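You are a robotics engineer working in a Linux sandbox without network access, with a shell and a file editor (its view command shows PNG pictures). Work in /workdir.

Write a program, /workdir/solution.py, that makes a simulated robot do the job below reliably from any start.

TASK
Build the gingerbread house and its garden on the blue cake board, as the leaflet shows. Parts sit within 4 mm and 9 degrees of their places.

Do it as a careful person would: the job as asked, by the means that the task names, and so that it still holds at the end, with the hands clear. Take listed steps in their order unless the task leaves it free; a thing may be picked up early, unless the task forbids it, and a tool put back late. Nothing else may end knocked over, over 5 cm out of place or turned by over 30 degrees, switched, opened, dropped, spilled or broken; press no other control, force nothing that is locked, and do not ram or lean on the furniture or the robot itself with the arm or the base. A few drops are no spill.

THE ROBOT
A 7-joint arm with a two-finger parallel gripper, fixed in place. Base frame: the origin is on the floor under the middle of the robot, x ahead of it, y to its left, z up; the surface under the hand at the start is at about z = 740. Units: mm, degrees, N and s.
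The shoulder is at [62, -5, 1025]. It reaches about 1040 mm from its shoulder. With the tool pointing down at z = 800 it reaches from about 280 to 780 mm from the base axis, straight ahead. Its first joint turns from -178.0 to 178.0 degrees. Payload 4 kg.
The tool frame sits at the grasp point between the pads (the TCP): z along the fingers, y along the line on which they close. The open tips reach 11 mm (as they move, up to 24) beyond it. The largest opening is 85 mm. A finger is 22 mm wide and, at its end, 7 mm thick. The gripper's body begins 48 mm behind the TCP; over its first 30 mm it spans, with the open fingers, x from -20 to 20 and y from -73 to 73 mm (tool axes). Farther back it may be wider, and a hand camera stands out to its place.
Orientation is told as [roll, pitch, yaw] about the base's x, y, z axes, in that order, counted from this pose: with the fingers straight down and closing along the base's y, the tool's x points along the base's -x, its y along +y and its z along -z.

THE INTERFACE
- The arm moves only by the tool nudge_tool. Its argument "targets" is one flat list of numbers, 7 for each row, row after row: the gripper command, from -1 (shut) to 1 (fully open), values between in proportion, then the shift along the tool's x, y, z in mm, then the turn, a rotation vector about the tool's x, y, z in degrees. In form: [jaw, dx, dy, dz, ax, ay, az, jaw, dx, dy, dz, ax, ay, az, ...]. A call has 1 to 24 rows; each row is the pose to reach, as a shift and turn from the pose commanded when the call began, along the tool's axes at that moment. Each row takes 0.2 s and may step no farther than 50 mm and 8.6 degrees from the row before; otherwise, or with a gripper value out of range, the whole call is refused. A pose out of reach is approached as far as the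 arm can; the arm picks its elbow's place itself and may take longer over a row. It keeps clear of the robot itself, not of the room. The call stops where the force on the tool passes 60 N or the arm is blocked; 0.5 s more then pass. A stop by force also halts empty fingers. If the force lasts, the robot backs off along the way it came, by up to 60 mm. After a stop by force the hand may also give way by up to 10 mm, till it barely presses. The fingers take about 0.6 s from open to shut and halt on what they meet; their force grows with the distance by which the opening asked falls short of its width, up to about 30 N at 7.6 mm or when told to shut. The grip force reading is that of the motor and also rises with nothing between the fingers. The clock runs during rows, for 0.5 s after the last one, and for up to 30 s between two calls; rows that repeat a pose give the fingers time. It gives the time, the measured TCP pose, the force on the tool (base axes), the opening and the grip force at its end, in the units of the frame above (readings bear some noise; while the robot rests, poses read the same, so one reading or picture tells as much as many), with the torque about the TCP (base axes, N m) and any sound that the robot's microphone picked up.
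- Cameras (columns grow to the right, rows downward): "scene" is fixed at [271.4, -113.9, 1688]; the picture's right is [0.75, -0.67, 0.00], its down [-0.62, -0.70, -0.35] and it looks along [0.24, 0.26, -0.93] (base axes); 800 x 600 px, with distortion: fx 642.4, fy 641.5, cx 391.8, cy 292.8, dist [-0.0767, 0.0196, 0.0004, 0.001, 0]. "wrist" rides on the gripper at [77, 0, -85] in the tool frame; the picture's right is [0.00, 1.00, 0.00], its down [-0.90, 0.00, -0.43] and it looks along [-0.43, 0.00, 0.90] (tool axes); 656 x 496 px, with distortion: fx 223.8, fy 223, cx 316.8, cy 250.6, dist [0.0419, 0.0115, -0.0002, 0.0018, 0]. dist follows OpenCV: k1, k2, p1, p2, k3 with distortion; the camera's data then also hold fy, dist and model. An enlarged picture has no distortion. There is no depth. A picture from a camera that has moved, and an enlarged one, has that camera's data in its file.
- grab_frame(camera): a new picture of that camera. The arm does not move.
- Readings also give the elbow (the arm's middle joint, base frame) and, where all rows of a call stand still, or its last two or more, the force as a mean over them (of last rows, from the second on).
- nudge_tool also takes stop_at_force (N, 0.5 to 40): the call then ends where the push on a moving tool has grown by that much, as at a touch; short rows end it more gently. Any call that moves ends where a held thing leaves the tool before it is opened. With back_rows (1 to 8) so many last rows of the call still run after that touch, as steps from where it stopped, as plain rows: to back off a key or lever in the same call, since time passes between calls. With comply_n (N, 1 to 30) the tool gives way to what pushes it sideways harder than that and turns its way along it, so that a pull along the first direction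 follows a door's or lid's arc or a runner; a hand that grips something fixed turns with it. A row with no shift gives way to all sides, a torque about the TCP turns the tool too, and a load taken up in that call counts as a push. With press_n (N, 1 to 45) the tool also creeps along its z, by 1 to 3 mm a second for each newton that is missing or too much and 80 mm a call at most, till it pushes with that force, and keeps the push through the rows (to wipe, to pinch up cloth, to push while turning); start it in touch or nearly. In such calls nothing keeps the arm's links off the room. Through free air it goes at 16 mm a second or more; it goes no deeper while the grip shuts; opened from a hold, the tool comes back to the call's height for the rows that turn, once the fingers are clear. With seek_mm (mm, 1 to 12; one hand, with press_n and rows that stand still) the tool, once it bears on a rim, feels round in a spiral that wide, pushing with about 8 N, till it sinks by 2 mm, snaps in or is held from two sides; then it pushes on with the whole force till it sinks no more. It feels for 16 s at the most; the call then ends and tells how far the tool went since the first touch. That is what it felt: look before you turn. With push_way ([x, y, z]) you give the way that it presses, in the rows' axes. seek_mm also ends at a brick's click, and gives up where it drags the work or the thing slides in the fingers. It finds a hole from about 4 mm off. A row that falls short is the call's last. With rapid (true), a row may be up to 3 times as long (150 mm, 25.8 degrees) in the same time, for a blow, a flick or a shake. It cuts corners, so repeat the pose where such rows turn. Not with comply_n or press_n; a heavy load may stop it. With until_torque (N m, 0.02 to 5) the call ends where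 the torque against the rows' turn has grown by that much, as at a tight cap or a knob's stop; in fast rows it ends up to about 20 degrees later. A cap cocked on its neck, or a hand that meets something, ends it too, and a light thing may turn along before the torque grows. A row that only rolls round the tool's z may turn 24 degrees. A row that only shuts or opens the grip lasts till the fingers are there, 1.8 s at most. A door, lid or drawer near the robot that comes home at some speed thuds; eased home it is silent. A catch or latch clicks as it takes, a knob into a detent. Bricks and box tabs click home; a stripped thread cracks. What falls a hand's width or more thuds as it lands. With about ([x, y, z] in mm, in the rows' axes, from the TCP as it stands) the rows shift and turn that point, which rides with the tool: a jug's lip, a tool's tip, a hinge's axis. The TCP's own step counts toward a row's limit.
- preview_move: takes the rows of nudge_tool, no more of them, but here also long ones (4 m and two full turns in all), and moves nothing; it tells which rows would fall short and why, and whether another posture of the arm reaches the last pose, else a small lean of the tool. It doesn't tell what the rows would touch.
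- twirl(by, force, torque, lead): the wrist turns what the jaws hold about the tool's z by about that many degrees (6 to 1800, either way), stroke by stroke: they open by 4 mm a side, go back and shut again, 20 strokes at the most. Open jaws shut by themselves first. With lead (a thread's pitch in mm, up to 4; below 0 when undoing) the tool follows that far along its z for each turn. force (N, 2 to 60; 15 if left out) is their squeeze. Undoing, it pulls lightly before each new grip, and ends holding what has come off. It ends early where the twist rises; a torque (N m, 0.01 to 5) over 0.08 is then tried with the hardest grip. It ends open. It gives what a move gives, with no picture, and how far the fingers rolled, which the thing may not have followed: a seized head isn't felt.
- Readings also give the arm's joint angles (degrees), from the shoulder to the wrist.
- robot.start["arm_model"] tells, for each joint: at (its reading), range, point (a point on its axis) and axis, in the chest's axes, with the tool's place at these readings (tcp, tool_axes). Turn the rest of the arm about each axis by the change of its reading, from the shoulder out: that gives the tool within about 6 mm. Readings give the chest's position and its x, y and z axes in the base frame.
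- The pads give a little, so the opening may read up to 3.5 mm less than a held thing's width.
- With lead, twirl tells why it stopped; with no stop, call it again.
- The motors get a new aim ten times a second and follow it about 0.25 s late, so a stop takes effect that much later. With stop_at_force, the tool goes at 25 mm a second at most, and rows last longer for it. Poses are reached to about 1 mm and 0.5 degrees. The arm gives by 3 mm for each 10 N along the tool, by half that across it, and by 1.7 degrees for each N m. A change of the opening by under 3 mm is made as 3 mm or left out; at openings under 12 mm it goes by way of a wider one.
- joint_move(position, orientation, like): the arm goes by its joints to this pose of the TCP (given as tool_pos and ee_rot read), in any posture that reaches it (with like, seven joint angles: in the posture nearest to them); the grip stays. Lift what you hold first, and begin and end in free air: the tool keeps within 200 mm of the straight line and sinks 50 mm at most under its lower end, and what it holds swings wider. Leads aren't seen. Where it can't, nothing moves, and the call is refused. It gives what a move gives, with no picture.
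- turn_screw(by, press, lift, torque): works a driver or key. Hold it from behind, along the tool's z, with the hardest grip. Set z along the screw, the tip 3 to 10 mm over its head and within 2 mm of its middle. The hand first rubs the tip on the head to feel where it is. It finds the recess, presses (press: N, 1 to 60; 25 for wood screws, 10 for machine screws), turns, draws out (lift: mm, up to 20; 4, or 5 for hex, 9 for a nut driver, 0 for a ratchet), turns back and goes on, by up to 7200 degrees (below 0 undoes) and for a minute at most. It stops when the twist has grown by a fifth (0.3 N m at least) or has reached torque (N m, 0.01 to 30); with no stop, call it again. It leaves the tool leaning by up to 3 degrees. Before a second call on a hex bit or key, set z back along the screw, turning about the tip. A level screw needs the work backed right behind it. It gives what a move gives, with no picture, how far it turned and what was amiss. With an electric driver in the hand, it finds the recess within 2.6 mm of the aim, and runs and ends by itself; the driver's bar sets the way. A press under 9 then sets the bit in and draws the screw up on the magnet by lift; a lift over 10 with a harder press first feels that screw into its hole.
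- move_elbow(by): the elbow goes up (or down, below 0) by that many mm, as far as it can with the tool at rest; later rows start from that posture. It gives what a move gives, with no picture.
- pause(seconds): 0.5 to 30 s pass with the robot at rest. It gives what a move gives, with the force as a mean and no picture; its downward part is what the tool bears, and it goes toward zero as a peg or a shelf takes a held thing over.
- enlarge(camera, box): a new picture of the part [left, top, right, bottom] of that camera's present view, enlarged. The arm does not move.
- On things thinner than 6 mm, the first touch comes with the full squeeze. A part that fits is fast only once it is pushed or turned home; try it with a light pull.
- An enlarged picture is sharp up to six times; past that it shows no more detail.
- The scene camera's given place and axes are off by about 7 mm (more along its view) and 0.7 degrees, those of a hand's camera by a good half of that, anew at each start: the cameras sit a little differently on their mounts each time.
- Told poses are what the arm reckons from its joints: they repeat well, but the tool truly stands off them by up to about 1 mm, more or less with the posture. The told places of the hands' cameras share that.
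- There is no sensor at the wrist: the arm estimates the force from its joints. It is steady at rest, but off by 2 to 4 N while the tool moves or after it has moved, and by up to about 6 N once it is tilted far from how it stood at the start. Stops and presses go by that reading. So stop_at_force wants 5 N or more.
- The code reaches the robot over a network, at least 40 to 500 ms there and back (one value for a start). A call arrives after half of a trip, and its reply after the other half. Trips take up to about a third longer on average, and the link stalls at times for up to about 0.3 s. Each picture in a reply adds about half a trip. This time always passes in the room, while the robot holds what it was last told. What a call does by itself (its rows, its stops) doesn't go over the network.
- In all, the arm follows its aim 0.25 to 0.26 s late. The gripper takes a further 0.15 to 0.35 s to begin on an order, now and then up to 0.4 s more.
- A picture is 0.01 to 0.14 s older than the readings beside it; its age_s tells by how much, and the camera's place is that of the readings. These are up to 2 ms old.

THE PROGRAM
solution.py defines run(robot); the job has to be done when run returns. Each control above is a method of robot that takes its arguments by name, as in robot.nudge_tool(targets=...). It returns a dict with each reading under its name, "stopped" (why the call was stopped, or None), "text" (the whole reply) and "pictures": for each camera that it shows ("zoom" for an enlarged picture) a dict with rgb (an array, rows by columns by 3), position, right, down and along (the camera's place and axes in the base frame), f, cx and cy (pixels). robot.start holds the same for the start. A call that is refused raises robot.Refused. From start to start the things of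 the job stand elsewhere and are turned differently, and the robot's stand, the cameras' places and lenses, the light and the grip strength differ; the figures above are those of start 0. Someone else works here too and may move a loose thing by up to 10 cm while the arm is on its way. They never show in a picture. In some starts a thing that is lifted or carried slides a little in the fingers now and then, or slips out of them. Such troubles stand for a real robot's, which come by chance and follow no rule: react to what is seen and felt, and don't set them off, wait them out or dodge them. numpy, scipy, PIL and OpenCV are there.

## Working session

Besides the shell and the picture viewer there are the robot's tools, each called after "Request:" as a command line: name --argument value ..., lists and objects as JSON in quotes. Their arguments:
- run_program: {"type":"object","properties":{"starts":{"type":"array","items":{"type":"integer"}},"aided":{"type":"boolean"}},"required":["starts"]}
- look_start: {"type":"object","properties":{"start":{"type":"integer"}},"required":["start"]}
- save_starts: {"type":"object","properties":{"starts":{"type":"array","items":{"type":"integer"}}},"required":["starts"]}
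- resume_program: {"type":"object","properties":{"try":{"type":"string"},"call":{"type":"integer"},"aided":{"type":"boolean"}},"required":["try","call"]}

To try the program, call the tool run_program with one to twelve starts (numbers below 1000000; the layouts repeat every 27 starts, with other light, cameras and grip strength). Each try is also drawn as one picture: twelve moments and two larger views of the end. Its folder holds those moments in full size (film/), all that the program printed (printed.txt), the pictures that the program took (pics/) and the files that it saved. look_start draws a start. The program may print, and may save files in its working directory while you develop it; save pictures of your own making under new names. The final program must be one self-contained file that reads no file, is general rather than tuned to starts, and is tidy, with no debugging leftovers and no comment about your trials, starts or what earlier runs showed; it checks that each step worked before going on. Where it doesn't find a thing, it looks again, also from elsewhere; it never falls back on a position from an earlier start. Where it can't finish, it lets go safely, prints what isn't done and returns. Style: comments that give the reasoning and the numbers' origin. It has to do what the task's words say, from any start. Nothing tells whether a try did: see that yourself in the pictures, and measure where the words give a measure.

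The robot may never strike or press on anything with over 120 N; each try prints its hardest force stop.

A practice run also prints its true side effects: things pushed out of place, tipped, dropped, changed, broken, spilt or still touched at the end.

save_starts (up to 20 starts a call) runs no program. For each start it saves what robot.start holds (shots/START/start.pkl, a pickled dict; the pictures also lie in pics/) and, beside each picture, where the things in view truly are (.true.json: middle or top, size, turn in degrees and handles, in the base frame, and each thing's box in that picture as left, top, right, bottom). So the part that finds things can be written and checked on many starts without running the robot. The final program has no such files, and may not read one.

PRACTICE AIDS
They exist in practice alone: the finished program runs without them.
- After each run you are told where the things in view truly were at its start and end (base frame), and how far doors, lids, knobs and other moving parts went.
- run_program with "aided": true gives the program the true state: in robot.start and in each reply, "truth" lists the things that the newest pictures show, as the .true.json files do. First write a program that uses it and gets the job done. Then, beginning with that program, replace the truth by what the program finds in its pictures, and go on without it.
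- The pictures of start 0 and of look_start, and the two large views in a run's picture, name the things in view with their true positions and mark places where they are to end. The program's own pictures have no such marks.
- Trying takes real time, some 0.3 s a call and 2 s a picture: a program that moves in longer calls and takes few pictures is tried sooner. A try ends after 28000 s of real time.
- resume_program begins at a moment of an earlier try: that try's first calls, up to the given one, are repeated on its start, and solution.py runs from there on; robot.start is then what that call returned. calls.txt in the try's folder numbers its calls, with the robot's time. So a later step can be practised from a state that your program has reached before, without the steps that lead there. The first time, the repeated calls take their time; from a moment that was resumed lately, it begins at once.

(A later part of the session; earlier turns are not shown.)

```bash
cd /workdir && cat src/g_finder.py
```

```text
from f_bench import *  # DEV

# ------------------------------------------------------------------ finding things

GOOD = 0.55        # a right pose has over this share of its outline on the pictures' edges
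SLIP = 0.55        # mm; a held part that stays put seems to move by 0.2 mm at most from picture to picture
ON_TABLE = (8, 8, 0.3, 0.03, 0.03, 3)     # the freedom of a slab that lies on the table
ON_MOUNT = (4, 4, 6, 0.5, 0.5, 0.5)       # the hand camera's told pose is off by about 4 mm and 0.4 degrees

SLAB = Solid(BOARD.shapes[:1])
# For the first search: the board's top in a rim of table, and the foot of the leaflet on the table.
RIMMED_BOARD = Pattern(*[("blue", (-130, -117, 0), (130, 117, 0))] * 4,
                       *[("wood", (s * 132, -130, -13), (s * 145, 130, -13)) for s in (-1, 1)],
                       *[("wood", (-130, s * 120, -13), (130, s * 133, -13)) for s in (-1, 1)])
LEAFLET_FOOT = Pattern(*[("white", (s * 208, 1, 2), (s * x, 9, 18)) for s in (-1, 1) for x in (0, 170)],
                       *[("wood", (s * 210, -20, 0), (0, -2, 0)) for s in (-1, 1)],
                       *[("wood", (s * 214, -5, 0), (s * 245, 9, 18)) for s in (-1, 1)])


def bounds(solid, T, more=0.0):
    """The corners of a box around a solid."""
    return apply(T, list(itertools.product(*zip(solid.low - more, solid.high + more))))


def levelled(T, z):
    return pose((*T[:2, 3], z), z=heading(T))


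def surface(solid, T):
    return apply(T, solid.patches(200)[0])


def stayed(part, T):
    """Whether a pose is the part's known one, but for the errors of measurement."""
    return np.all(np.less(part.kind.error(T, part.T), (2.5, 4)))


def merit(found):
    return found.support


def best_fit(solid, starts, views, freedom, others=(), reaches=(5,), pivot=None):
    """The best of the fits from each of some poses. A wide scan can be led astray by
    shadows and a narrow one can fall short, so more than one reach may be tried."""
    fits = [fit(solid, T, views, freedom, others, reach, T @ pose(solid.middle) if pivot is None else pivot)
            for T in starts for reach in reaches]
    return max(fits, key=merit, default=Fit(None))


def right_side_up(T, views, others):
    """A roof's pose, or that turned over: its outline is the same either way, and only the knob tells."""
    knob = np.array(list(itertools.product((-3, 3), (-3, 3), (13, 17, 21))))

    def redness(S):
        points, before = apply(S, knob), [(Solid(ROOF.shapes[:1]), S), *others]
        return sum(np.sum(sample(v.colour("red"), v.project(points[v.sees(points, before)])) - 0.4) for v in views)

    return max(T, T @ pose(THICK * Z, x=180), key=redness)


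def blue_patch(picture):
    """Where a picture shows a light blue patch as large as the board, or None."""
    view = View(picture, camera_pose(picture))
    cells = np.mgrid[-1000:1000:10, -1000:1000:10].transpose(1, 2, 0)
    uv = view.project(np.dstack([cells, np.full(cells.shape[:2], BOARD_TOP)]))
    # The floor and the clothes have blue in them too, but are darker than the picture's average.
    light = view.smooth(1.0)[..., 2] > np.median(view.rgb)
    blue = sample(view.colour("blue") * light, uv)
    share = cv2.blur(blue, (19, 19)) - 0.7 * cv2.blur(blue, (45, 45))
    best = np.unravel_index(share.argmax(), share.shape)
    return np.r_[cells[best], TABLE_TOP] if share[best] > 0.2 else None


class Finder:
    """Finds the things on the bench and keeps the bench's account of them up to date."""

    def __init__(self, bench):
        self.bench, self.arm = bench, bench.arm

    def climb(self, height):
        """Lift the hand to a height. Beside the robot's body the arm may not get all the way;
        240 mm will do, as the house is 153 mm high and a move by the joints sinks 50 mm at most."""
        arm = self.arm
        try:
            if arm.T[2, 3] < height - 10:
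                arm.follow([arm.chain.drawn_in(shifted(arm.T, (height - arm.T[2, 3]) * Z))])
        except Setback:
            if arm.T[2, 3] < TABLE_TOP + 240:
                raise

    def overview(self, spot):
        """Three wide pictures around a spot, from well above the leaflet's top."""
        reach = np.clip(np.hypot(*spot[:2]) - 220, 390, 520)
        bearing = np.degrees(np.arctan2(spot[1], spot[0]))
        # The nearer end comes first, but the other one if the arm has just balked.
        way = 1 if (np.degrees(self.arm.q[0]) < bearing) != self.arm.cramped else -1
        views = []
        for turn in (-22, 0, 22):
            T = pose(z=bearing + way * turn) @ pose((reach, 0, TABLE_TOP + 360), z=180) @ DOWN @ pose(y=20)
            if self.bench.leaflet.T is None or self.arm.cramped:
                # Till it is known where the leaflet stands, and to go by the joints, the hand has to be above it.
                self.climb(T[2, 3])
                self.arm.unwind(T)
            self.bench.travel(T)
            views.append(self.bench.look(apply(T @ self.arm.camera, [(-78, -100, 100), (78, 15, 100)]), 0))
        return views

    def spots_to_try(self):
        """Where the board may be: by the first pictures, by the scene camera once the arm
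        has moved, and at last all around the front of the robot."""
        for picture in self.arm.robot.start["pictures"].values():
            yield blue_patch(picture)
        for bearing in (0, 70, -70):
            yield apply(pose(z=bearing), 550 * X)
            yield blue_patch(self.arm.call("grab_frame", camera="scene")["pictures"]["scene"])

    def find_board(self, views, centre, reach, mount=None):
        """Find the board by its outline first, as the rails are too much alike to be matched
        from far off; then they tell which way round it lies. mount is as for fit()."""
        clues = Clues(views)
        places = clues.spots("blue", grid(centre, reach, 15, [BOARD_TOP]), 50, 120)
        slabs = clues.hunt(RIMMED_BOARD, spun(0 * Z, places, 10), (10, 10, 0, 0, 0, 5), keep=1, count=400)
        fits = [fit(SLAB, T @ pose(z=turn), views, ON_TABLE, reach=20, mount=mount) for T in slabs for turn in (0, 90)]
        slab = max(fits, key=merit, default=Fit(None))
        log("slab", slab)  # DEV
        if slab.quality < GOOD:
            return False
        self.remount(slab.mount, views)
        found = best_fit(BOARD, [slab.T, slab.T @ pose(z=180)], views, ON_TABLE, reaches=[4])
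        log("board", found, untwist(slab.mount))  # DEV
        self.bench.move(self.bench.board, levelled(found.T, BOARD_TOP))
        return True

    def remount(self, correction, views):
        self.arm.mount = self.arm.mount @ correction
        for view in views:
            view.T = view.T @ correction

    def packed(self, holder):
        """The parts that are still on a holder, as one solid in the holder's frame. The
        small ones are left out, as they may have been knocked off."""
        parts = [p for p in self.bench.parts if p.base is holder and p.solid.radius > 36]
        return joined([(p.solid, p.rest) for p in parts]) if parts else None

    def survey(self):
        """Find everything, and learn how the hand camera sits on its mount."""
        bench, arm = self.bench, self.arm
        for thing in bench.things:
            thing.T = None
        arm.jaw(85)
        for spot in self.spots_to_try():
            if spot is not None:
                views = self.overview(spot)
                for view in views:
                    view.wobble = 2.0       # the camera's mount isn't known yet
                # The table fills most of these pictures.
                self.balance(views, np.concatenate([v.chroma()[::8, ::8].reshape(-1, 2) for v in views]), WOOD_CHROMA)
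                if self.find_board(views, spot, 350, ON_MOUNT):
                    break
        else:
            raise Setback("the board isn't to be seen")
        top = apply(bench.board.T, grid(0 * Z, 110, 8, [0]))
        shades = [sample(v.chroma(), v.project(top[v.sees(top)])) for v in views]
        self.balance(views, np.concatenate(shades), BLUE_CHROMA)
        for part in bench.parts:
            part.base = part.holder
        self.find_leaflet(views)
        for holder in (bench.slotted, bench.flat):
            self.find_holder(holder, views)
        show("overview", views, bench.around(bench.leaflet))  # DEV
        views += self.calibrate(views)
        self.find_leaflet(views[:3])
        # A holder that was partly out of the pictures may have been taken the wrong way round.
        for holder in (bench.slotted, bench.flat):
            views += bench.tour(apply(holder.T, grid(0 * Z, 1, 0.1, [0]) * [230, 110, 0]), 2, [holder])
            self.find_holder(holder, views)
        self.take_stock(views)

    def take_stock(self, views=None):
        """Check on everything from above, and look for what isn't where it was."""
        bench = self.bench
        if views is None:
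            views = self.overview(bench.board.T[:3, 3])
            self.follow_board(views)
            for holder in (bench.slotted, bench.flat):
                self.follow_holder(holder, views)
        missing = []
        for part in bench.parts:
            if part is not bench.held and part.T is not None:
                found = self.refit(part, views)
                if found.quality > GOOD:
                    # What was measured from near by stands, unless the part seems to have moved.
                    if part.base is not bench.board:
                        part.T = found.T
                    elif not stayed(part, found.T):
                        part.T, part.base = found.T, None
                # Built parts hide and shade each other, so it takes more to call one of them gone.
                elif found.count > 15 and found.quality < (0.25 if part.base is bench.board else GOOD):
                    missing.append((part, found.quality))
        for part, _ in missing:
            part.last, part.T, part.base = part.T, None, None
        for part in bench.parts:
            if part is not bench.held and part.T is None:
                self.search(part, views, bench.board.T[:3, 3], 450)
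        for part, quality in missing:
            if part.T is None and quality > 0.25:
                part.T = part.last
        show("stock", views, bench.around(bench.leaflet))  # DEV

    def follow_board(self, views):
        bench = self.bench
        found = fit(BOARD, bench.board.T, views, ON_TABLE, bench.around(bench.board, bench.leaflet), reach=5)
        log("board", found)  # DEV
        if found.quality > GOOD:
            bench.move(bench.board, levelled(found.T, BOARD_TOP))
        elif not self.find_board(views, bench.board.T[:3, 3], 200):
            raise Setback("the board isn't to be seen")

    def follow_holder(self, holder, views):
        """A holder is much the colour of the table, so it is found by the parts on it."""
        bench, packed = self.bench, self.packed(holder)
        if packed is None:
            return
        found = fit(packed, holder.T, views, ON_TABLE, reach=8)
        if found.quality < 0.45:
            places = grid(apply(holder.T, packed.middle), 130, 8, [holder.T[2, 3] + packed.middle[2]])
            poses = spun(packed.middle, places, 6)
            poses = poses[angle(poses[:, :3, 0], holder.T[:3, 0]) < 50]
            clues = Clues(views, bench.around(*[p for p in bench.parts if p.base is holder]))
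            starts = clues.hunt(packed, poses, (6, 6, 0, 0, 0, 3), keep=3, count=300)
            found = best_fit(packed, starts, views, ON_TABLE, reaches=[7])
        log(holder.name, found)  # DEV
        if found.quality > 0.45:
            bench.move(holder, levelled(found.T, TABLE_TOP + HOLDER_THICK))

    def find_leaflet(self, views):
        """It stands behind the board and faces the robot."""
        centre, clues = self.bench.board.T[:3, 3], Clues(views)
        poses = spun(0 * Z, grid(centre, 380, 12, [TABLE_TOP]), 6)
        back = poses[:, :3, 1]
        poses = poses[(angle(back, poses[:, :3, 3] - centre) < 30) & (angle(back, centre * [1, 1, 0]) < 60)]
        self.bench.leaflet.T = clues.hunt(LEAFLET_FOOT, poses, (8, 8, 0, 0, 0, 3), keep=1, count=240)[0]

    def find_holder(self, holder, views):
        """The trees mark the slotted holder, and a roof's knob the flat one."""
        bench, level = self.bench, TABLE_TOP + HOLDER_THICK
        colour, anchor = ("green", (0, 0, 25)) if holder is bench.slotted else ("red", (-35, 0, 18))
        parts = [part for part in bench.parts if part.holder is holder]
        clues = Clues(views, bench.around(holder, *parts))
        places = clues.spots(colour, grid(bench.board.T[:3, 3], 450, 8, [level + anchor[2]]), 3, 2000)
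        starts = clues.hunt(self.packed(holder), spun(anchor, places, 6), (8, 8, 0, 0, 0, 3), keep=3, count=300)
        found = best_fit(self.packed(holder), starts, views, ON_TABLE, reaches=[7])
        log(holder.name, found)  # DEV
        if found.quality < 0.3:
            raise Setback(f"the {holder.name} isn't to be seen")
        holder.T = levelled(found.T, level)
        for part in parts:
            part.T = holder.T @ part.rest

    def balance(self, views, shades, known):
        """Take the camera's colour cast from the shades of a surface of known colour."""
        self.arm.cast = np.clip(self.arm.cast + np.median(shades, 0) - known, -0.25, 0.25)
        for view in views:
            view.cast = self.arm.cast
            view.forget()

    def calibrate(self, distant):
        """Solve for the board's pose and the camera's mount together, from four sides and
        from afar. Here too the bare slab comes first."""
        bench = self.bench
        views = bench.tour(surface(BOARD, bench.board.T), 4, [bench.board], turning=True) + distant
        for view in distant:
            view.wobble = 0.6
        for solid, reach in ((SLAB, 20), (SLAB, 6), (BOARD, 3), (BOARD, 1.5)):
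            found = fit(solid, levelled(bench.board.T, BOARD_TOP), views, ON_TABLE, reach=reach, mount=ON_MOUNT)
            log("calibrated", found, untwist(found.mount))  # DEV
            bench.board.T = found.T
            self.remount(found.mount, views)
        if found.quality < GOOD:
            raise Setback("the board moved while it was being measured")
        return views[:-len(distant)]

    def refit(self, part, views, freedom=None):
        """The pose of a part that should be resting where it was last known."""
        freedom = freedom or ((2, 2, 0.7, 3, 3, 3) if part.kind.round else (2, 2, 0.5, 0.6, 0.3, 1.5))
        others = self.bench.around(part, self.bench.leaflet)
        found = best_fit(part.solid, [part.T], views, freedom, others, (2, 4))
        log("confirm", part.name, found)  # DEV
        return found

    def confirm(self, part, view, freedom=None, least=GOOD):
        found = self.refit(part, [view], freedom)
        if found.quality > least and found.count > 10:
            part.T = found.T
        return part.T is found.T

    def measure(self, part, views, others):
        """The pose of a part that may have tipped a little. Among like-coloured neighbours a
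        wrong pose can fit well, so one counts for less the more it cuts into them or has moved."""
        def likelihood(found):
            depth = -room(apply(found.T, part.solid.skin(4)[0]), others)
            distance, turn = part.kind.error(found.T, part.T)
            moved = 0 if part.kind.round else distance + turn
            return found.support + 0.1 * found.weakest - 0.2 * max(depth - 1.3, 0) - 0.008 * moved

        fits = [best_fit(part.solid, [T], views, (3, 3, 3, 6, 6, 6), others, [reach])
                for T in part.kind.tipped(part.T) for reach in (2, 5)]
        # Rails hide a plate's foot, but they also keep it from going sideways.
        if part.kind.flat:
            fits.append(best_fit(part.solid, [part.T], views, (1.5, 0.4, 0.4, 1, 0.5, 1), others, (1.5, 3), part.T))
        return max(fits, key=likelihood)

    def study(self, part, views=()):
        """Measure a part that may have tipped or shifted, from near by and from two sides, or
        from two more if those leave a doubt. views are any pictures of it that there are already."""
        bench, expected, views, settled = self.bench, part.T, list(views), 0
        others, face = bench.around(part, bench.leaflet), expected[:3, 1] if part.kind.flat else None
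        built = part.kind.error(expected, bench.board.T @ part.goal)[0] < 30
        for count in (2, 4):
            views += bench.tour(surface(part.solid, expected), count - len(views), [part], views, face=face)
            # On the board, it is measured against the board in each picture.
            for view in views[settled:] if built else []:
                found = self.fit_board(view, expected)
                if found.quality > GOOD:
                    view.shift(bench.board.T @ inv(found.T))
            settled = len(views)
            found = self.measure(part, views, others)
            log("study", part.name, found, true_off(part, found.T))  # DEV
            show("study " + part.name, views, [(part.solid, found.T)])  # DEV
            # A fit that stays where the part was left needs less support from the pictures.
            still = stayed(part, found.T)
            if found.quality > (0.5 if still else 0.7):
                part.T = part.kind.plain(found.T)
                return
            if count == 4 or not still or found.quality < 0.3:
                if self.search(part, views, expected[:3, 3], 110):
                    return
        part.last, part.T = expected, None
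        raise Setback("it isn't where it was")

    def seek(self, part):
        """Look from three more sides around where a lost part was last known to be."""
        centre = np.r_[part.last[:2, 3], TABLE_TOP]
        views = self.bench.tour(grid(centre, 160, 25, [BOARD_TOP + 10]), 3)
        if not self.search(part, views, centre, 250):
            raise Setback("it isn't to be seen")

    def fit_board(self, view, place):
        """The board as one view shows it, best known around a place on it."""
        bench = self.bench
        found = best_fit(BOARD, [bench.board.T], [view], (2, 2, 0.2, 0.03, 0.03, 0.5),
                         bench.around(bench.board, bench.leaflet), (1.2, 3), pose(place[:3, 3]))
        log("board", found)  # DEV
        return found

    def check_board(self, view, place):
        """Refine the board's pose around a place on it."""
        found = self.fit_board(view, place)
        if found.quality > GOOD:
            self.bench.move(self.bench.board, levelled(found.T, BOARD_TOP))
        return found.quality > GOOD

    def check_hold(self, view, pushed=False):
        """Measure how the held part sits in the fingers; False if it can't be made out.

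        The camera sees a plate edge on, and can't tell how far that has slid along its line
        of sight. Other parts are also looked for where they would be after a slide: down by
        their weight, or up if they may have been pushed against something.
        """
        bench, part, grip = self.bench, self.bench.held, self.bench.grip
        tool, others = view.T @ inv(self.arm.camera), bench.around(bench.leaflet)
        bare = copy.copy(view)
        bare.screens = view.screens[:1]

        def after(drops, shift):
            starts = [shifted(tool @ bench.gripped, -drop * Z) for drop in drops]
            return best_fit(part.solid, starts, [bare], (*shift, *grip.contact.play), others, (2, 4), tool @ grip.pivot)

        found = after([0], (1, 0.5, 0.7))
        log("hold", "q%.2f/%.2f s%.2f n%d" % (found.quality, found.weakest, found.support, found.count), untwist(inv(tool @ grip.pivot) @ found.T @ grip.T @ grip.pivot), true_off(part, found.T))  # DEV
        if not part.kind.flat:
            slid = after([-3, -6, -9, -12] if pushed else [2, 5, 8], (2, 0.5, 2))
            # A ball's outline tells too little of its distance to show a slide along the line of sight.
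            plain = not part.kind.round or view.across(slid.T, found.T) > SLIP
            if plain and slid.quality > 0.7 and slid.support > found.support + 0.12:
                log("slid", "q%.2f/%.2f s%.2f n%d" % (slid.quality, slid.weakest, slid.support, slid.count), untwist(inv(tool @ grip.pivot) @ slid.T @ grip.T @ grip.pivot), true_off(part, slid.T))  # DEV
                found, bench.gripped = slid, inv(tool) @ slid.T
        if found.quality > GOOD:
            bench.trued &= view.across(found.T, tool @ bench.in_hand) < SLIP
            if not bench.trued:
                bench.in_hand = inv(tool) @ found.T
        return found.quality > GOOD

    def true_stick(self, view):
        """Measure the lean of a held lollipop, which may have turned by some degrees as the pads
        closed. Its stick is as grey as the sockets and rails, but stands out from the blue board."""
        bench = self.bench
        bench.trued = False
        self.check_hold(view)
        tool = view.T @ inv(self.arm.camera)
        head = (tool @ bench.in_hand)[:3, 3]
        turns = np.mgrid[-12:12.1:0.4, -12:12.1:0.4, :1].reshape(3, -1).T
        leans = (tool @ bench.gripped)[:3, :3] @ Rotation.from_rotvec(turns, degrees=True).as_matrix()
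        axes = -leans[:, None, :, 2]
        sight = unit(head + STICK * axes - view.eye)
        side = unit(np.cross(axes, sight))
        # For each lean, points on the outline: along both sides of the lower half, and round the end.
        along = np.r_[np.arange(30, STICK, 3), np.full(7, STICK), np.arange(30, STICK, 3)][:, None]
        around = np.radians(np.r_[np.full(9, -90), np.linspace(-60, 60, 7), np.full(9, 90)])[:, None]
        normals = np.sin(around) * side + np.cos(around) * np.cross(axes, side)
        outline, out = head + along * axes + 2 * normals, unit(np.cross(sight, np.cross(normals, sight)))
        inner, outer = (view.project(outline + gap * out) for gap in (-0.6, 0.6))
        # log(red / blue) is about -0.33 for the board and 0 for the stick.
        grey = view.chroma().sum(2).clip(-0.4, -0.05)
        # The outlines of the fingers and the head must not pass for the stick's.
        before = view.cover([view.screens[0], (Solid(bench.held.solid.shapes[:2]), tool @ bench.in_hand)])
        free = np.float32(cv2.distanceTransform(1 - before, cv2.DIST_L2, 3) > 0.5 * view.scale(head))
        contrast = (sample(grey, inner) - sample(grey, outer)) * sample(free, inner) * sample(free, outer)
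        # A point on a clear edge gives 0.3. Under five of them tell nothing, and the least lean is the likeliest.
        best = np.argmax(contrast.sum(1).clip(1.5) - 0.008 * np.sum(turns ** 2, 1))
        log("stick", turns[best], contrast[best].sum(), contrast[best, 9:16].mean())  # DEV
        T = pose(head)
        T[:3, :3] = leans[best]
        bench.gripped = bench.in_hand = inv(tool) @ T
        bench.trued = True
        show("stick", [view], [], bench)  # DEV

    def search(self, part, views, centre, reach):
        """Look through the views for a part that may be lying anywhere within reach."""
        bench, kind = self.bench, part.kind
        others = bench.around(part, bench.leaflet)
        clues = Clues(views, bench.around(part), part.solid.radius)
        # What belongs on top of the house may also have come to rest there.
        heights = TABLE_TOP + np.arange(5, max(80, part.goal[2, 3] + 40), 6)
        places = clues.spots(kind.colour, grid(centre, reach, 5, heights), 4, 400)
        if kind.round:
            # First the head, then the way its stick points.
            heads = clues.hunt(Solid(part.solid.shapes[:1]), spun(0 * Z, places, 360), (4, 4, 4, 0, 0, 0), keep=2)
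            stances = [pose(y=lean) for lean in range(0, 140, 6)]
            starts = [T for H in heads
                      for T in clues.hunt(part.solid, spun(0 * Z, [H[:3, 3]], 6, stances), (1, 1, 1, 3, 3, 3), keep=2)]
        else:
            # Most often it rests level on the table or a slab, but it may also lean on something.
            middle = part.solid.middle
            level = [shifted(S, -apply(S, middle) * [1, 1, 0]) for S in kind.stances]
            starts = clues.hunt(part.solid, spun(0 * Z, bench.ground(places), 15, level), (4, 4, 0, 0, 0, 8), keep=4)
            starts += clues.hunt(part.solid, spun(middle, places, 20, kind.stances), (4, 4, 4, 6, 6, 10), keep=6)
        fits = [best_fit(part.solid, [T], views, (4, 4, 4, 8, 8, 8), others, [4]) for T in starts]
        for found in fits if part.solid is ROOF else []:
            found.T = right_side_up(found.T, views, others)
        for f in fits: log("  candidate", f, room(surface(part.solid, f.T) + 2.5 * Z, others))  # DEV

        def possible(T):
            """It can't be inside other things, given that its height is known to 2.5 mm and
            the rest to 2, nor any higher than they could hold it."""
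            points = surface(part.solid, T)
            return room(points + 2.5 * Z, others) > -2 and points[:, 2].min() < TABLE_TOP + 110

        fits = [f for f in fits if f.quality > GOOD and f.count > 20 and possible(f.T)]
        if fits:
            found = max(fits, key=merit)
            log("search", part.name, found, true_off(part, found.T))  # DEV
            part.T, part.base = kind.plain(found.T), None
        return bool(fits)
```

```bash
cd /workdir && grep -n -E "TESTDROP|search|study|plan |SETBACK|MOVED" runs/063_start1018/log.txt | cut -c1-220 | head -70; for s in 1025 1022 1002; do echo == $s; grep -n -E "TESTDROP|search|plan .*roof|SETBACK" runs/063_start$s/log.txt | cut -c1-200; done
```

```text
44:[77/27] plan window gable 0.83 board w 7.00 tilts 15.09 15.00
69:[118/28] MOVED gingerbread window gable [371.0, 247.0, 807.0] -83.00 0 pic 15
73:[122/30] study window gable q0.99/0.97 s0.80 n239 at [370.5 246.7 754.3] ypr [97.3 -0.1 -0. ] true-est [ 0.3 -0.5 -0.3] tilt 0/0 yaw -83.0/97
75:[122/30] plan door gable 1.29 board w 7.00 tilts 30.00 30.00
94:[148/32] MOVED gingerbread door gable [448.0, 257.0, 807.0] -83.00 0 pic 20
98:[151/34] study door gable q0.86/0.71 s0.66 n254 at [447.9 256.9 754.1] ypr [97.3 -0.1  0.1] true-est [ 0.2 -0.1 -0.1] tilt 0/0 yaw -83.0/97
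100:[151/34] plan left side piece 0.00 board w 7.00 tilts 0.50 0.00
124:[181/35] MOVED gingerbread side piece [415.0, 209.0, 785.0] -173.00 0 pic 25
129:[187/37] study left side piece q0.95/0.90 s0.68 n55 at [414.9 209.1 754.3] ypr [ 7.  -0.3 -0.2] true-est [ 0.2 -0.3 -0.3] tilt 0/0 yaw -173.0/7
131:[187/37] plan right side piece 0.00 board w 7.00 tilts 0.04 0.00
156:[219/38] MOVED gingerbread side piece [404.0, 296.0, 785.0] -173.00 0 pic 30
160:[223/39] study right side piece q0.87/0.00 s0.62 n59 at [403.7 296.  754.2] ypr [ 7.3  0.  -0.4] true-est [ 0.3 -0.3 -0.2] tilt 0/0 yaw -173.0/7
162:[223/40] plan left roof 1.30 board w 17.70 tilts 0.73 38.00
174:[241/40] TESTDROP left roof [449.2 107.4 867. ] 16.51
177:[244/40] SETBACK left roof test drop
178:[244/40] MOVED gingerbread roof piece [447.0, 118.0, 766.0] 41.00 3 pic 33
225:[275/53] search left roof q0.83/0.68 s0.65 n672 at [446.4 119.1 752.6] ypr [-139.1    2.1   -2.8] true-est [-0.2  0.6  0.8] tilt 3/3 yaw 41.0/-139
228:[284/54] study left roof q0.98/0.79 s0.73 n395 at [446.5 119.4 752.2] ypr [-139.1    1.9   -2.4] true-est [0.1 0.9 1.2] tilt 3/3 yaw 41.0/-139
229:[284/55] plan left roof 1.20 board w 17.70 tilts 3.02 38.00
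252:[309/57] MOVED gingerbread roof piece [414.0, 215.0, 847.0] 97.00 38 pic 45
256:[314/59] study left roof q0.76/0.45 s0.55 n294 at [413.1 222.3 837.1] ypr [-82.6  38.2   1.3] true-est [-0.3  0.2 -0.4] tilt 38/38 yaw 97.0/-83
258:[314/60] plan right roof 1.22 board w 17.70 tilts 0.84 38.00
266:[331/60] TESTDROP right roof [468.5 196.4 929.6] 22.44
269:[333/60] SETBACK right roof test drop
270:[333/60] MOVED gingerbread roof piece [493.0, 117.0, 753.0] 81.00 164 pic 48
305:[348/68] search right roof q0.98/0.96 s0.88 n523 at [492.  113.2 765.5] ypr [  81.2  -17.8 -179.2] true-est [-0.1  0.6  0.4] tilt 164/162 yaw 81.0/81
308:[362/70] study right roof q0.99/0.91 s0.82 n320 at [491.6 114.2 764.9] ypr [ 81.1 -15.6 179.9] true-est [-0.4  0.9 -0.3] tilt 164/164 yaw 81.0/81
309:[362/70] SETBACK right roof no grip can move the right roof
332:[383/75] study right roof q0.99/0.97 s0.84 n342 at [491.7 113.6 765.1] ypr [ 81.2 -16.4 179.9] true-est [ 0.1  0.8 -0. ] tilt 164/164 yaw 81.0/81
333:[383/76] SETBACK right roof no grip can move the right roof
356:[405/81] study right roof q1.00/1.00 s0.85 n349 at [491.4 114.2 764.9] ypr [ 81.1 -15.7 179.8] true-est [-0.4  1.1 -0.4] tilt 164/164 yaw 81.0/81
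357:[405/82] SETBACK right roof no grip can move the right roof
380:[427/87] study right roof q1.00/1.00 s0.83 n323 at [491.4 114.2 764.9] ypr [ 81.1 -15.6 179.8] true-est [-0.3  1.1 -0.3] tilt 164/164 yaw 81.0/81
381:[427/87] SETBACK right roof no grip can move the right roof
404:[450/93] study right roof q1.00/0.99 s0.87 n353 at [491.4 114.2 764.7] ypr [ 81.1 -15.7 179.8] true-est [-0.2  1.1 -0.5] tilt 164/164 yaw 81.0/81
405:[450/93] SETBACK right roof no grip can move the right roof
428:[472/98] study right roof q0.95/0.51 s0.85 n325 at [491.7 113.9 764.8] ypr [ 81.2 -15.6 179.9] true-est [-0.   0.8 -0.4] tilt 164/164 yaw 81.0/81
429:[472/99] SETBACK right roof no grip can move the right roof
452:[491/104] study right roof q0.99/0.95 s0.80 n332 at [491.8 113.7 765.2] ypr [ 81.2 -16.4 179.9] true-est [-0.1  0.7  0. ] tilt 164/164 yaw 81.0/81
453:[491/104] SETBACK right roof no grip can move the right roof
477:[512/109] study right roof q0.99/0.91 s0.80 n336 at [491.8 113.6 765.2] ypr [ 81.2 -16.5 179.9] true-est [-0.1  0.7  0.1] tilt 164/163 yaw 81.0/81
478:[512/110] SETBACK right roof no grip can move the right roof
502:[532/115] study right roof q0.94/0.15 s0.83 n331 at [491.7 114.  765.2] ypr [ 81.2 -15.8 179.9] true-est [-0.2  0.8 -0.1] tilt 164/164 yaw 81.0/81
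503:[532/115] SETBACK right roof no grip can move the right roof
527:[552/120] study right roof q0.94/0.08 s0.84 n327 at [491.7 114.  765. ] ypr [ 81.2 -15.8 179.9] true-est [-0.2  0.8 -0.2] tilt 164/164 yaw 81.0/81
528:[552/120] SETBACK right roof no grip can move the right roof
552:[572/126] study right roof q0.94/0.11 s0.84 n327 at [491.7 114.  765. ] ypr [ 81.2 -15.8 179.9] true-est [-0.2  0.8 -0.2] tilt 164/164 yaw 81.0/81
553:[572/126] SETBACK right roof no grip can move the right roof
577:[593/131] study right roof q0.94/0.10 s0.83 n335 at [491.7 114.  765. ] ypr [ 81.2 -15.7 179.9] true-est [-0.2  0.8 -0.2] tilt 164/164 yaw 81.0/81
578:[593/132] SETBACK right roof no grip can move the right roof
602:[615/137] study right roof q0.96/0.33 s0.86 n314 at [491.8 113.9 765.1] ypr [ 81.1 -15.7 179.9] true-est [-0.1  0.7 -0.1] tilt 164/164 yaw 81.0/81
603:[615/137] SETBACK right roof no grip can move the right roof
627:[635/142] study right roof q0.94/0.08 s0.84 n323 at [491.8 114.  765.1] ypr [ 81.2 -15.7 179.9] true-est [-0.3  0.7 -0.2] tilt 164/164 yaw 81.0/81
628:[635/143] SETBACK right roof no grip can move the right roof
== 1025
158:[259/42] plan left roof 2.09 board w 17.70 tilts 15.23 32.77
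170:[283/42] TESTDROP left roof [529.  174.1 901.6] 21.83
173:[286/42] SETBACK left roof test drop
208:[303/50] search left roof q0.83/0.71 s0.60 n750 at [529.1 155.7 762.5] ypr [58.5  5.7  7.2] true-est [ 0.9  0.7 -0. ] tilt 8/9 yaw 58.0/59
212:[318/54] plan left roof 2.00 board w 17.70 tilts 7.90 25.95
243:[354/59] plan right roof 1.22 board w 17.70 tilts 0.15 38.00
254:[376/59] TESTDROP right roof [587.5 145.  880.3] 23.19
257:[379/59] SETBACK right roof test drop
292:[396/68] search right roof q0.83/0.78 s0.57 n639 at [578.4 149.4 758.1] ypr [69.8  1.   6. ] true-est [0.9 0.1 0.3] tilt 5/6 yaw 70.0/70
296:[412/71] plan right roof 1.47 board w 17.70 tilts 5.06 38.00
304:[427/71] TESTDROP right roof [581.5 148.8 867. ] 4.80
307:[430/71] SETBACK right roof test drop
341:[447/79] search right roof q0.85/0.70 s0.58 n649 at [578.2 151.5 757.8] ypr [-104.6   -1.2   -5.9] true-est [-0.4 -0.7  0.6] tilt 5/6 yaw 76.0/-105
345:[464/82] plan right roof 1.47 board w 17.70 tilts 5.07 38.00
== 1022
153:[205/41] plan left roof 1.25 board w 17.70 tilts 0.22 38.00
161:[221/42] TESTDROP left roof [510.2 196.4 924.3] 28.04
164:[224/42] SETBACK left roof test drop
212:[253/54] search left roof q0.64/0.45 s0.45 n668 at [524.   94.8 752.3] ypr [67.9 -6.6 -0.1] true-est [0.5 0.6 1.1] tilt 0/7 yaw -112.0/68
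216:[263/57] plan left roof 1.25 board w 17.70 tilts 0.12 38.00
248:[295/61] plan right roof 1.24 board w 17.70 tilts 0.92 38.00
253:[302/61] SETBACK right roof it isn't where it was
284:[311/69] search right roof q0.86/0.75 s0.62 n564 at [471.4   1.5 749.1] ypr [ 1.6 -0.3  1. ] true-est [-0.3  0.7  0.2] tilt 0/1 yaw 1.0/2
288:[324/71] plan right roof 1.19 board w 17.70 tilts 0.11 38.00
296:[338/71] TESTDROP right roof [507.2  87.1 871.1] 19.22
299:[340/71] SETBACK right roof test drop
347:[370/84] search right roof q0.89/0.83 s0.74 n726 at [501.2 102.1 758. ] ypr [-129.8    4.4   -7.1] true-est [0.  0.3 1.5] tilt 8/8 yaw 50.0/-130
351:[378/87] plan right roof 1.27 board w 17.70 tilts 8.43 38.00
362:[394/87] TESTDROP right roof [508.9 107.8 867.8] 12.76
365:[396/87] SETBACK right roof test drop
401:[410/96] search right roof q0.83/0.68 s0.55 n749 at [493.5 108.9 758.3] ypr [73.7  0.5  7.1] true-est [0.4 0.3 1.1] tilt 6/7 yaw 74.0/74
405:[424/99] plan right roof 1.51 board w 17.70 tilts 6.03 38.00
== 1002
153:[208/44] plan left roof 2.13 board w 17.70 tilts 15.09 25.95
165:[228/44] TESTDROP left roof [330.3 497.2 923.2] 15.85
168:[230/44] SETBACK left roof test drop
203:[244/52] search left roof q0.88/0.78 s0.62 n608 at [385.  462.9 757.2] ypr [-37.5   6.3  -0.5] true-est [-0.  -0.2  0.2] tilt 5/6 yaw 142.0/-38
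207:[260/57] plan left roof 2.23 board w 17.70 tilts 19.86 25.95
238:[293/62] plan right roof 1.21 board w 17.70 tilts 0.59 38.00
249:[309/62] TESTDROP right roof [433.8 439.8 867.1] 16.47
252:[312/62] SETBACK right roof test drop
287:[325/70] search right roof q0.62/0.39 s0.39 n394 at [424.7 445.9 750.7] ypr [-102.7   -5.6   -2.7] true-est [ 1.3 -0.4  2.6] tilt 3/6 yaw 82.0/-103
291:[343/73] plan right roof 1.22 board w 17.70 tilts 3.29 38.00
299:[355/73] TESTDROP right roof [416.6 453.9 862.7] 8.41
302:[357/73] SETBACK right roof test drop
338:[372/81] search right roof q0.88/0.79 s0.63 n611 at [411.7 456.8 753.9] ypr [-91.7  -0.8  -0.9] true-est [-0.   0.1 -0.6] tilt 0/1 yaw 88.0/-92
342:[390/84] plan right roof 1.18 board w 17.70 tilts 0.08 38.00
```

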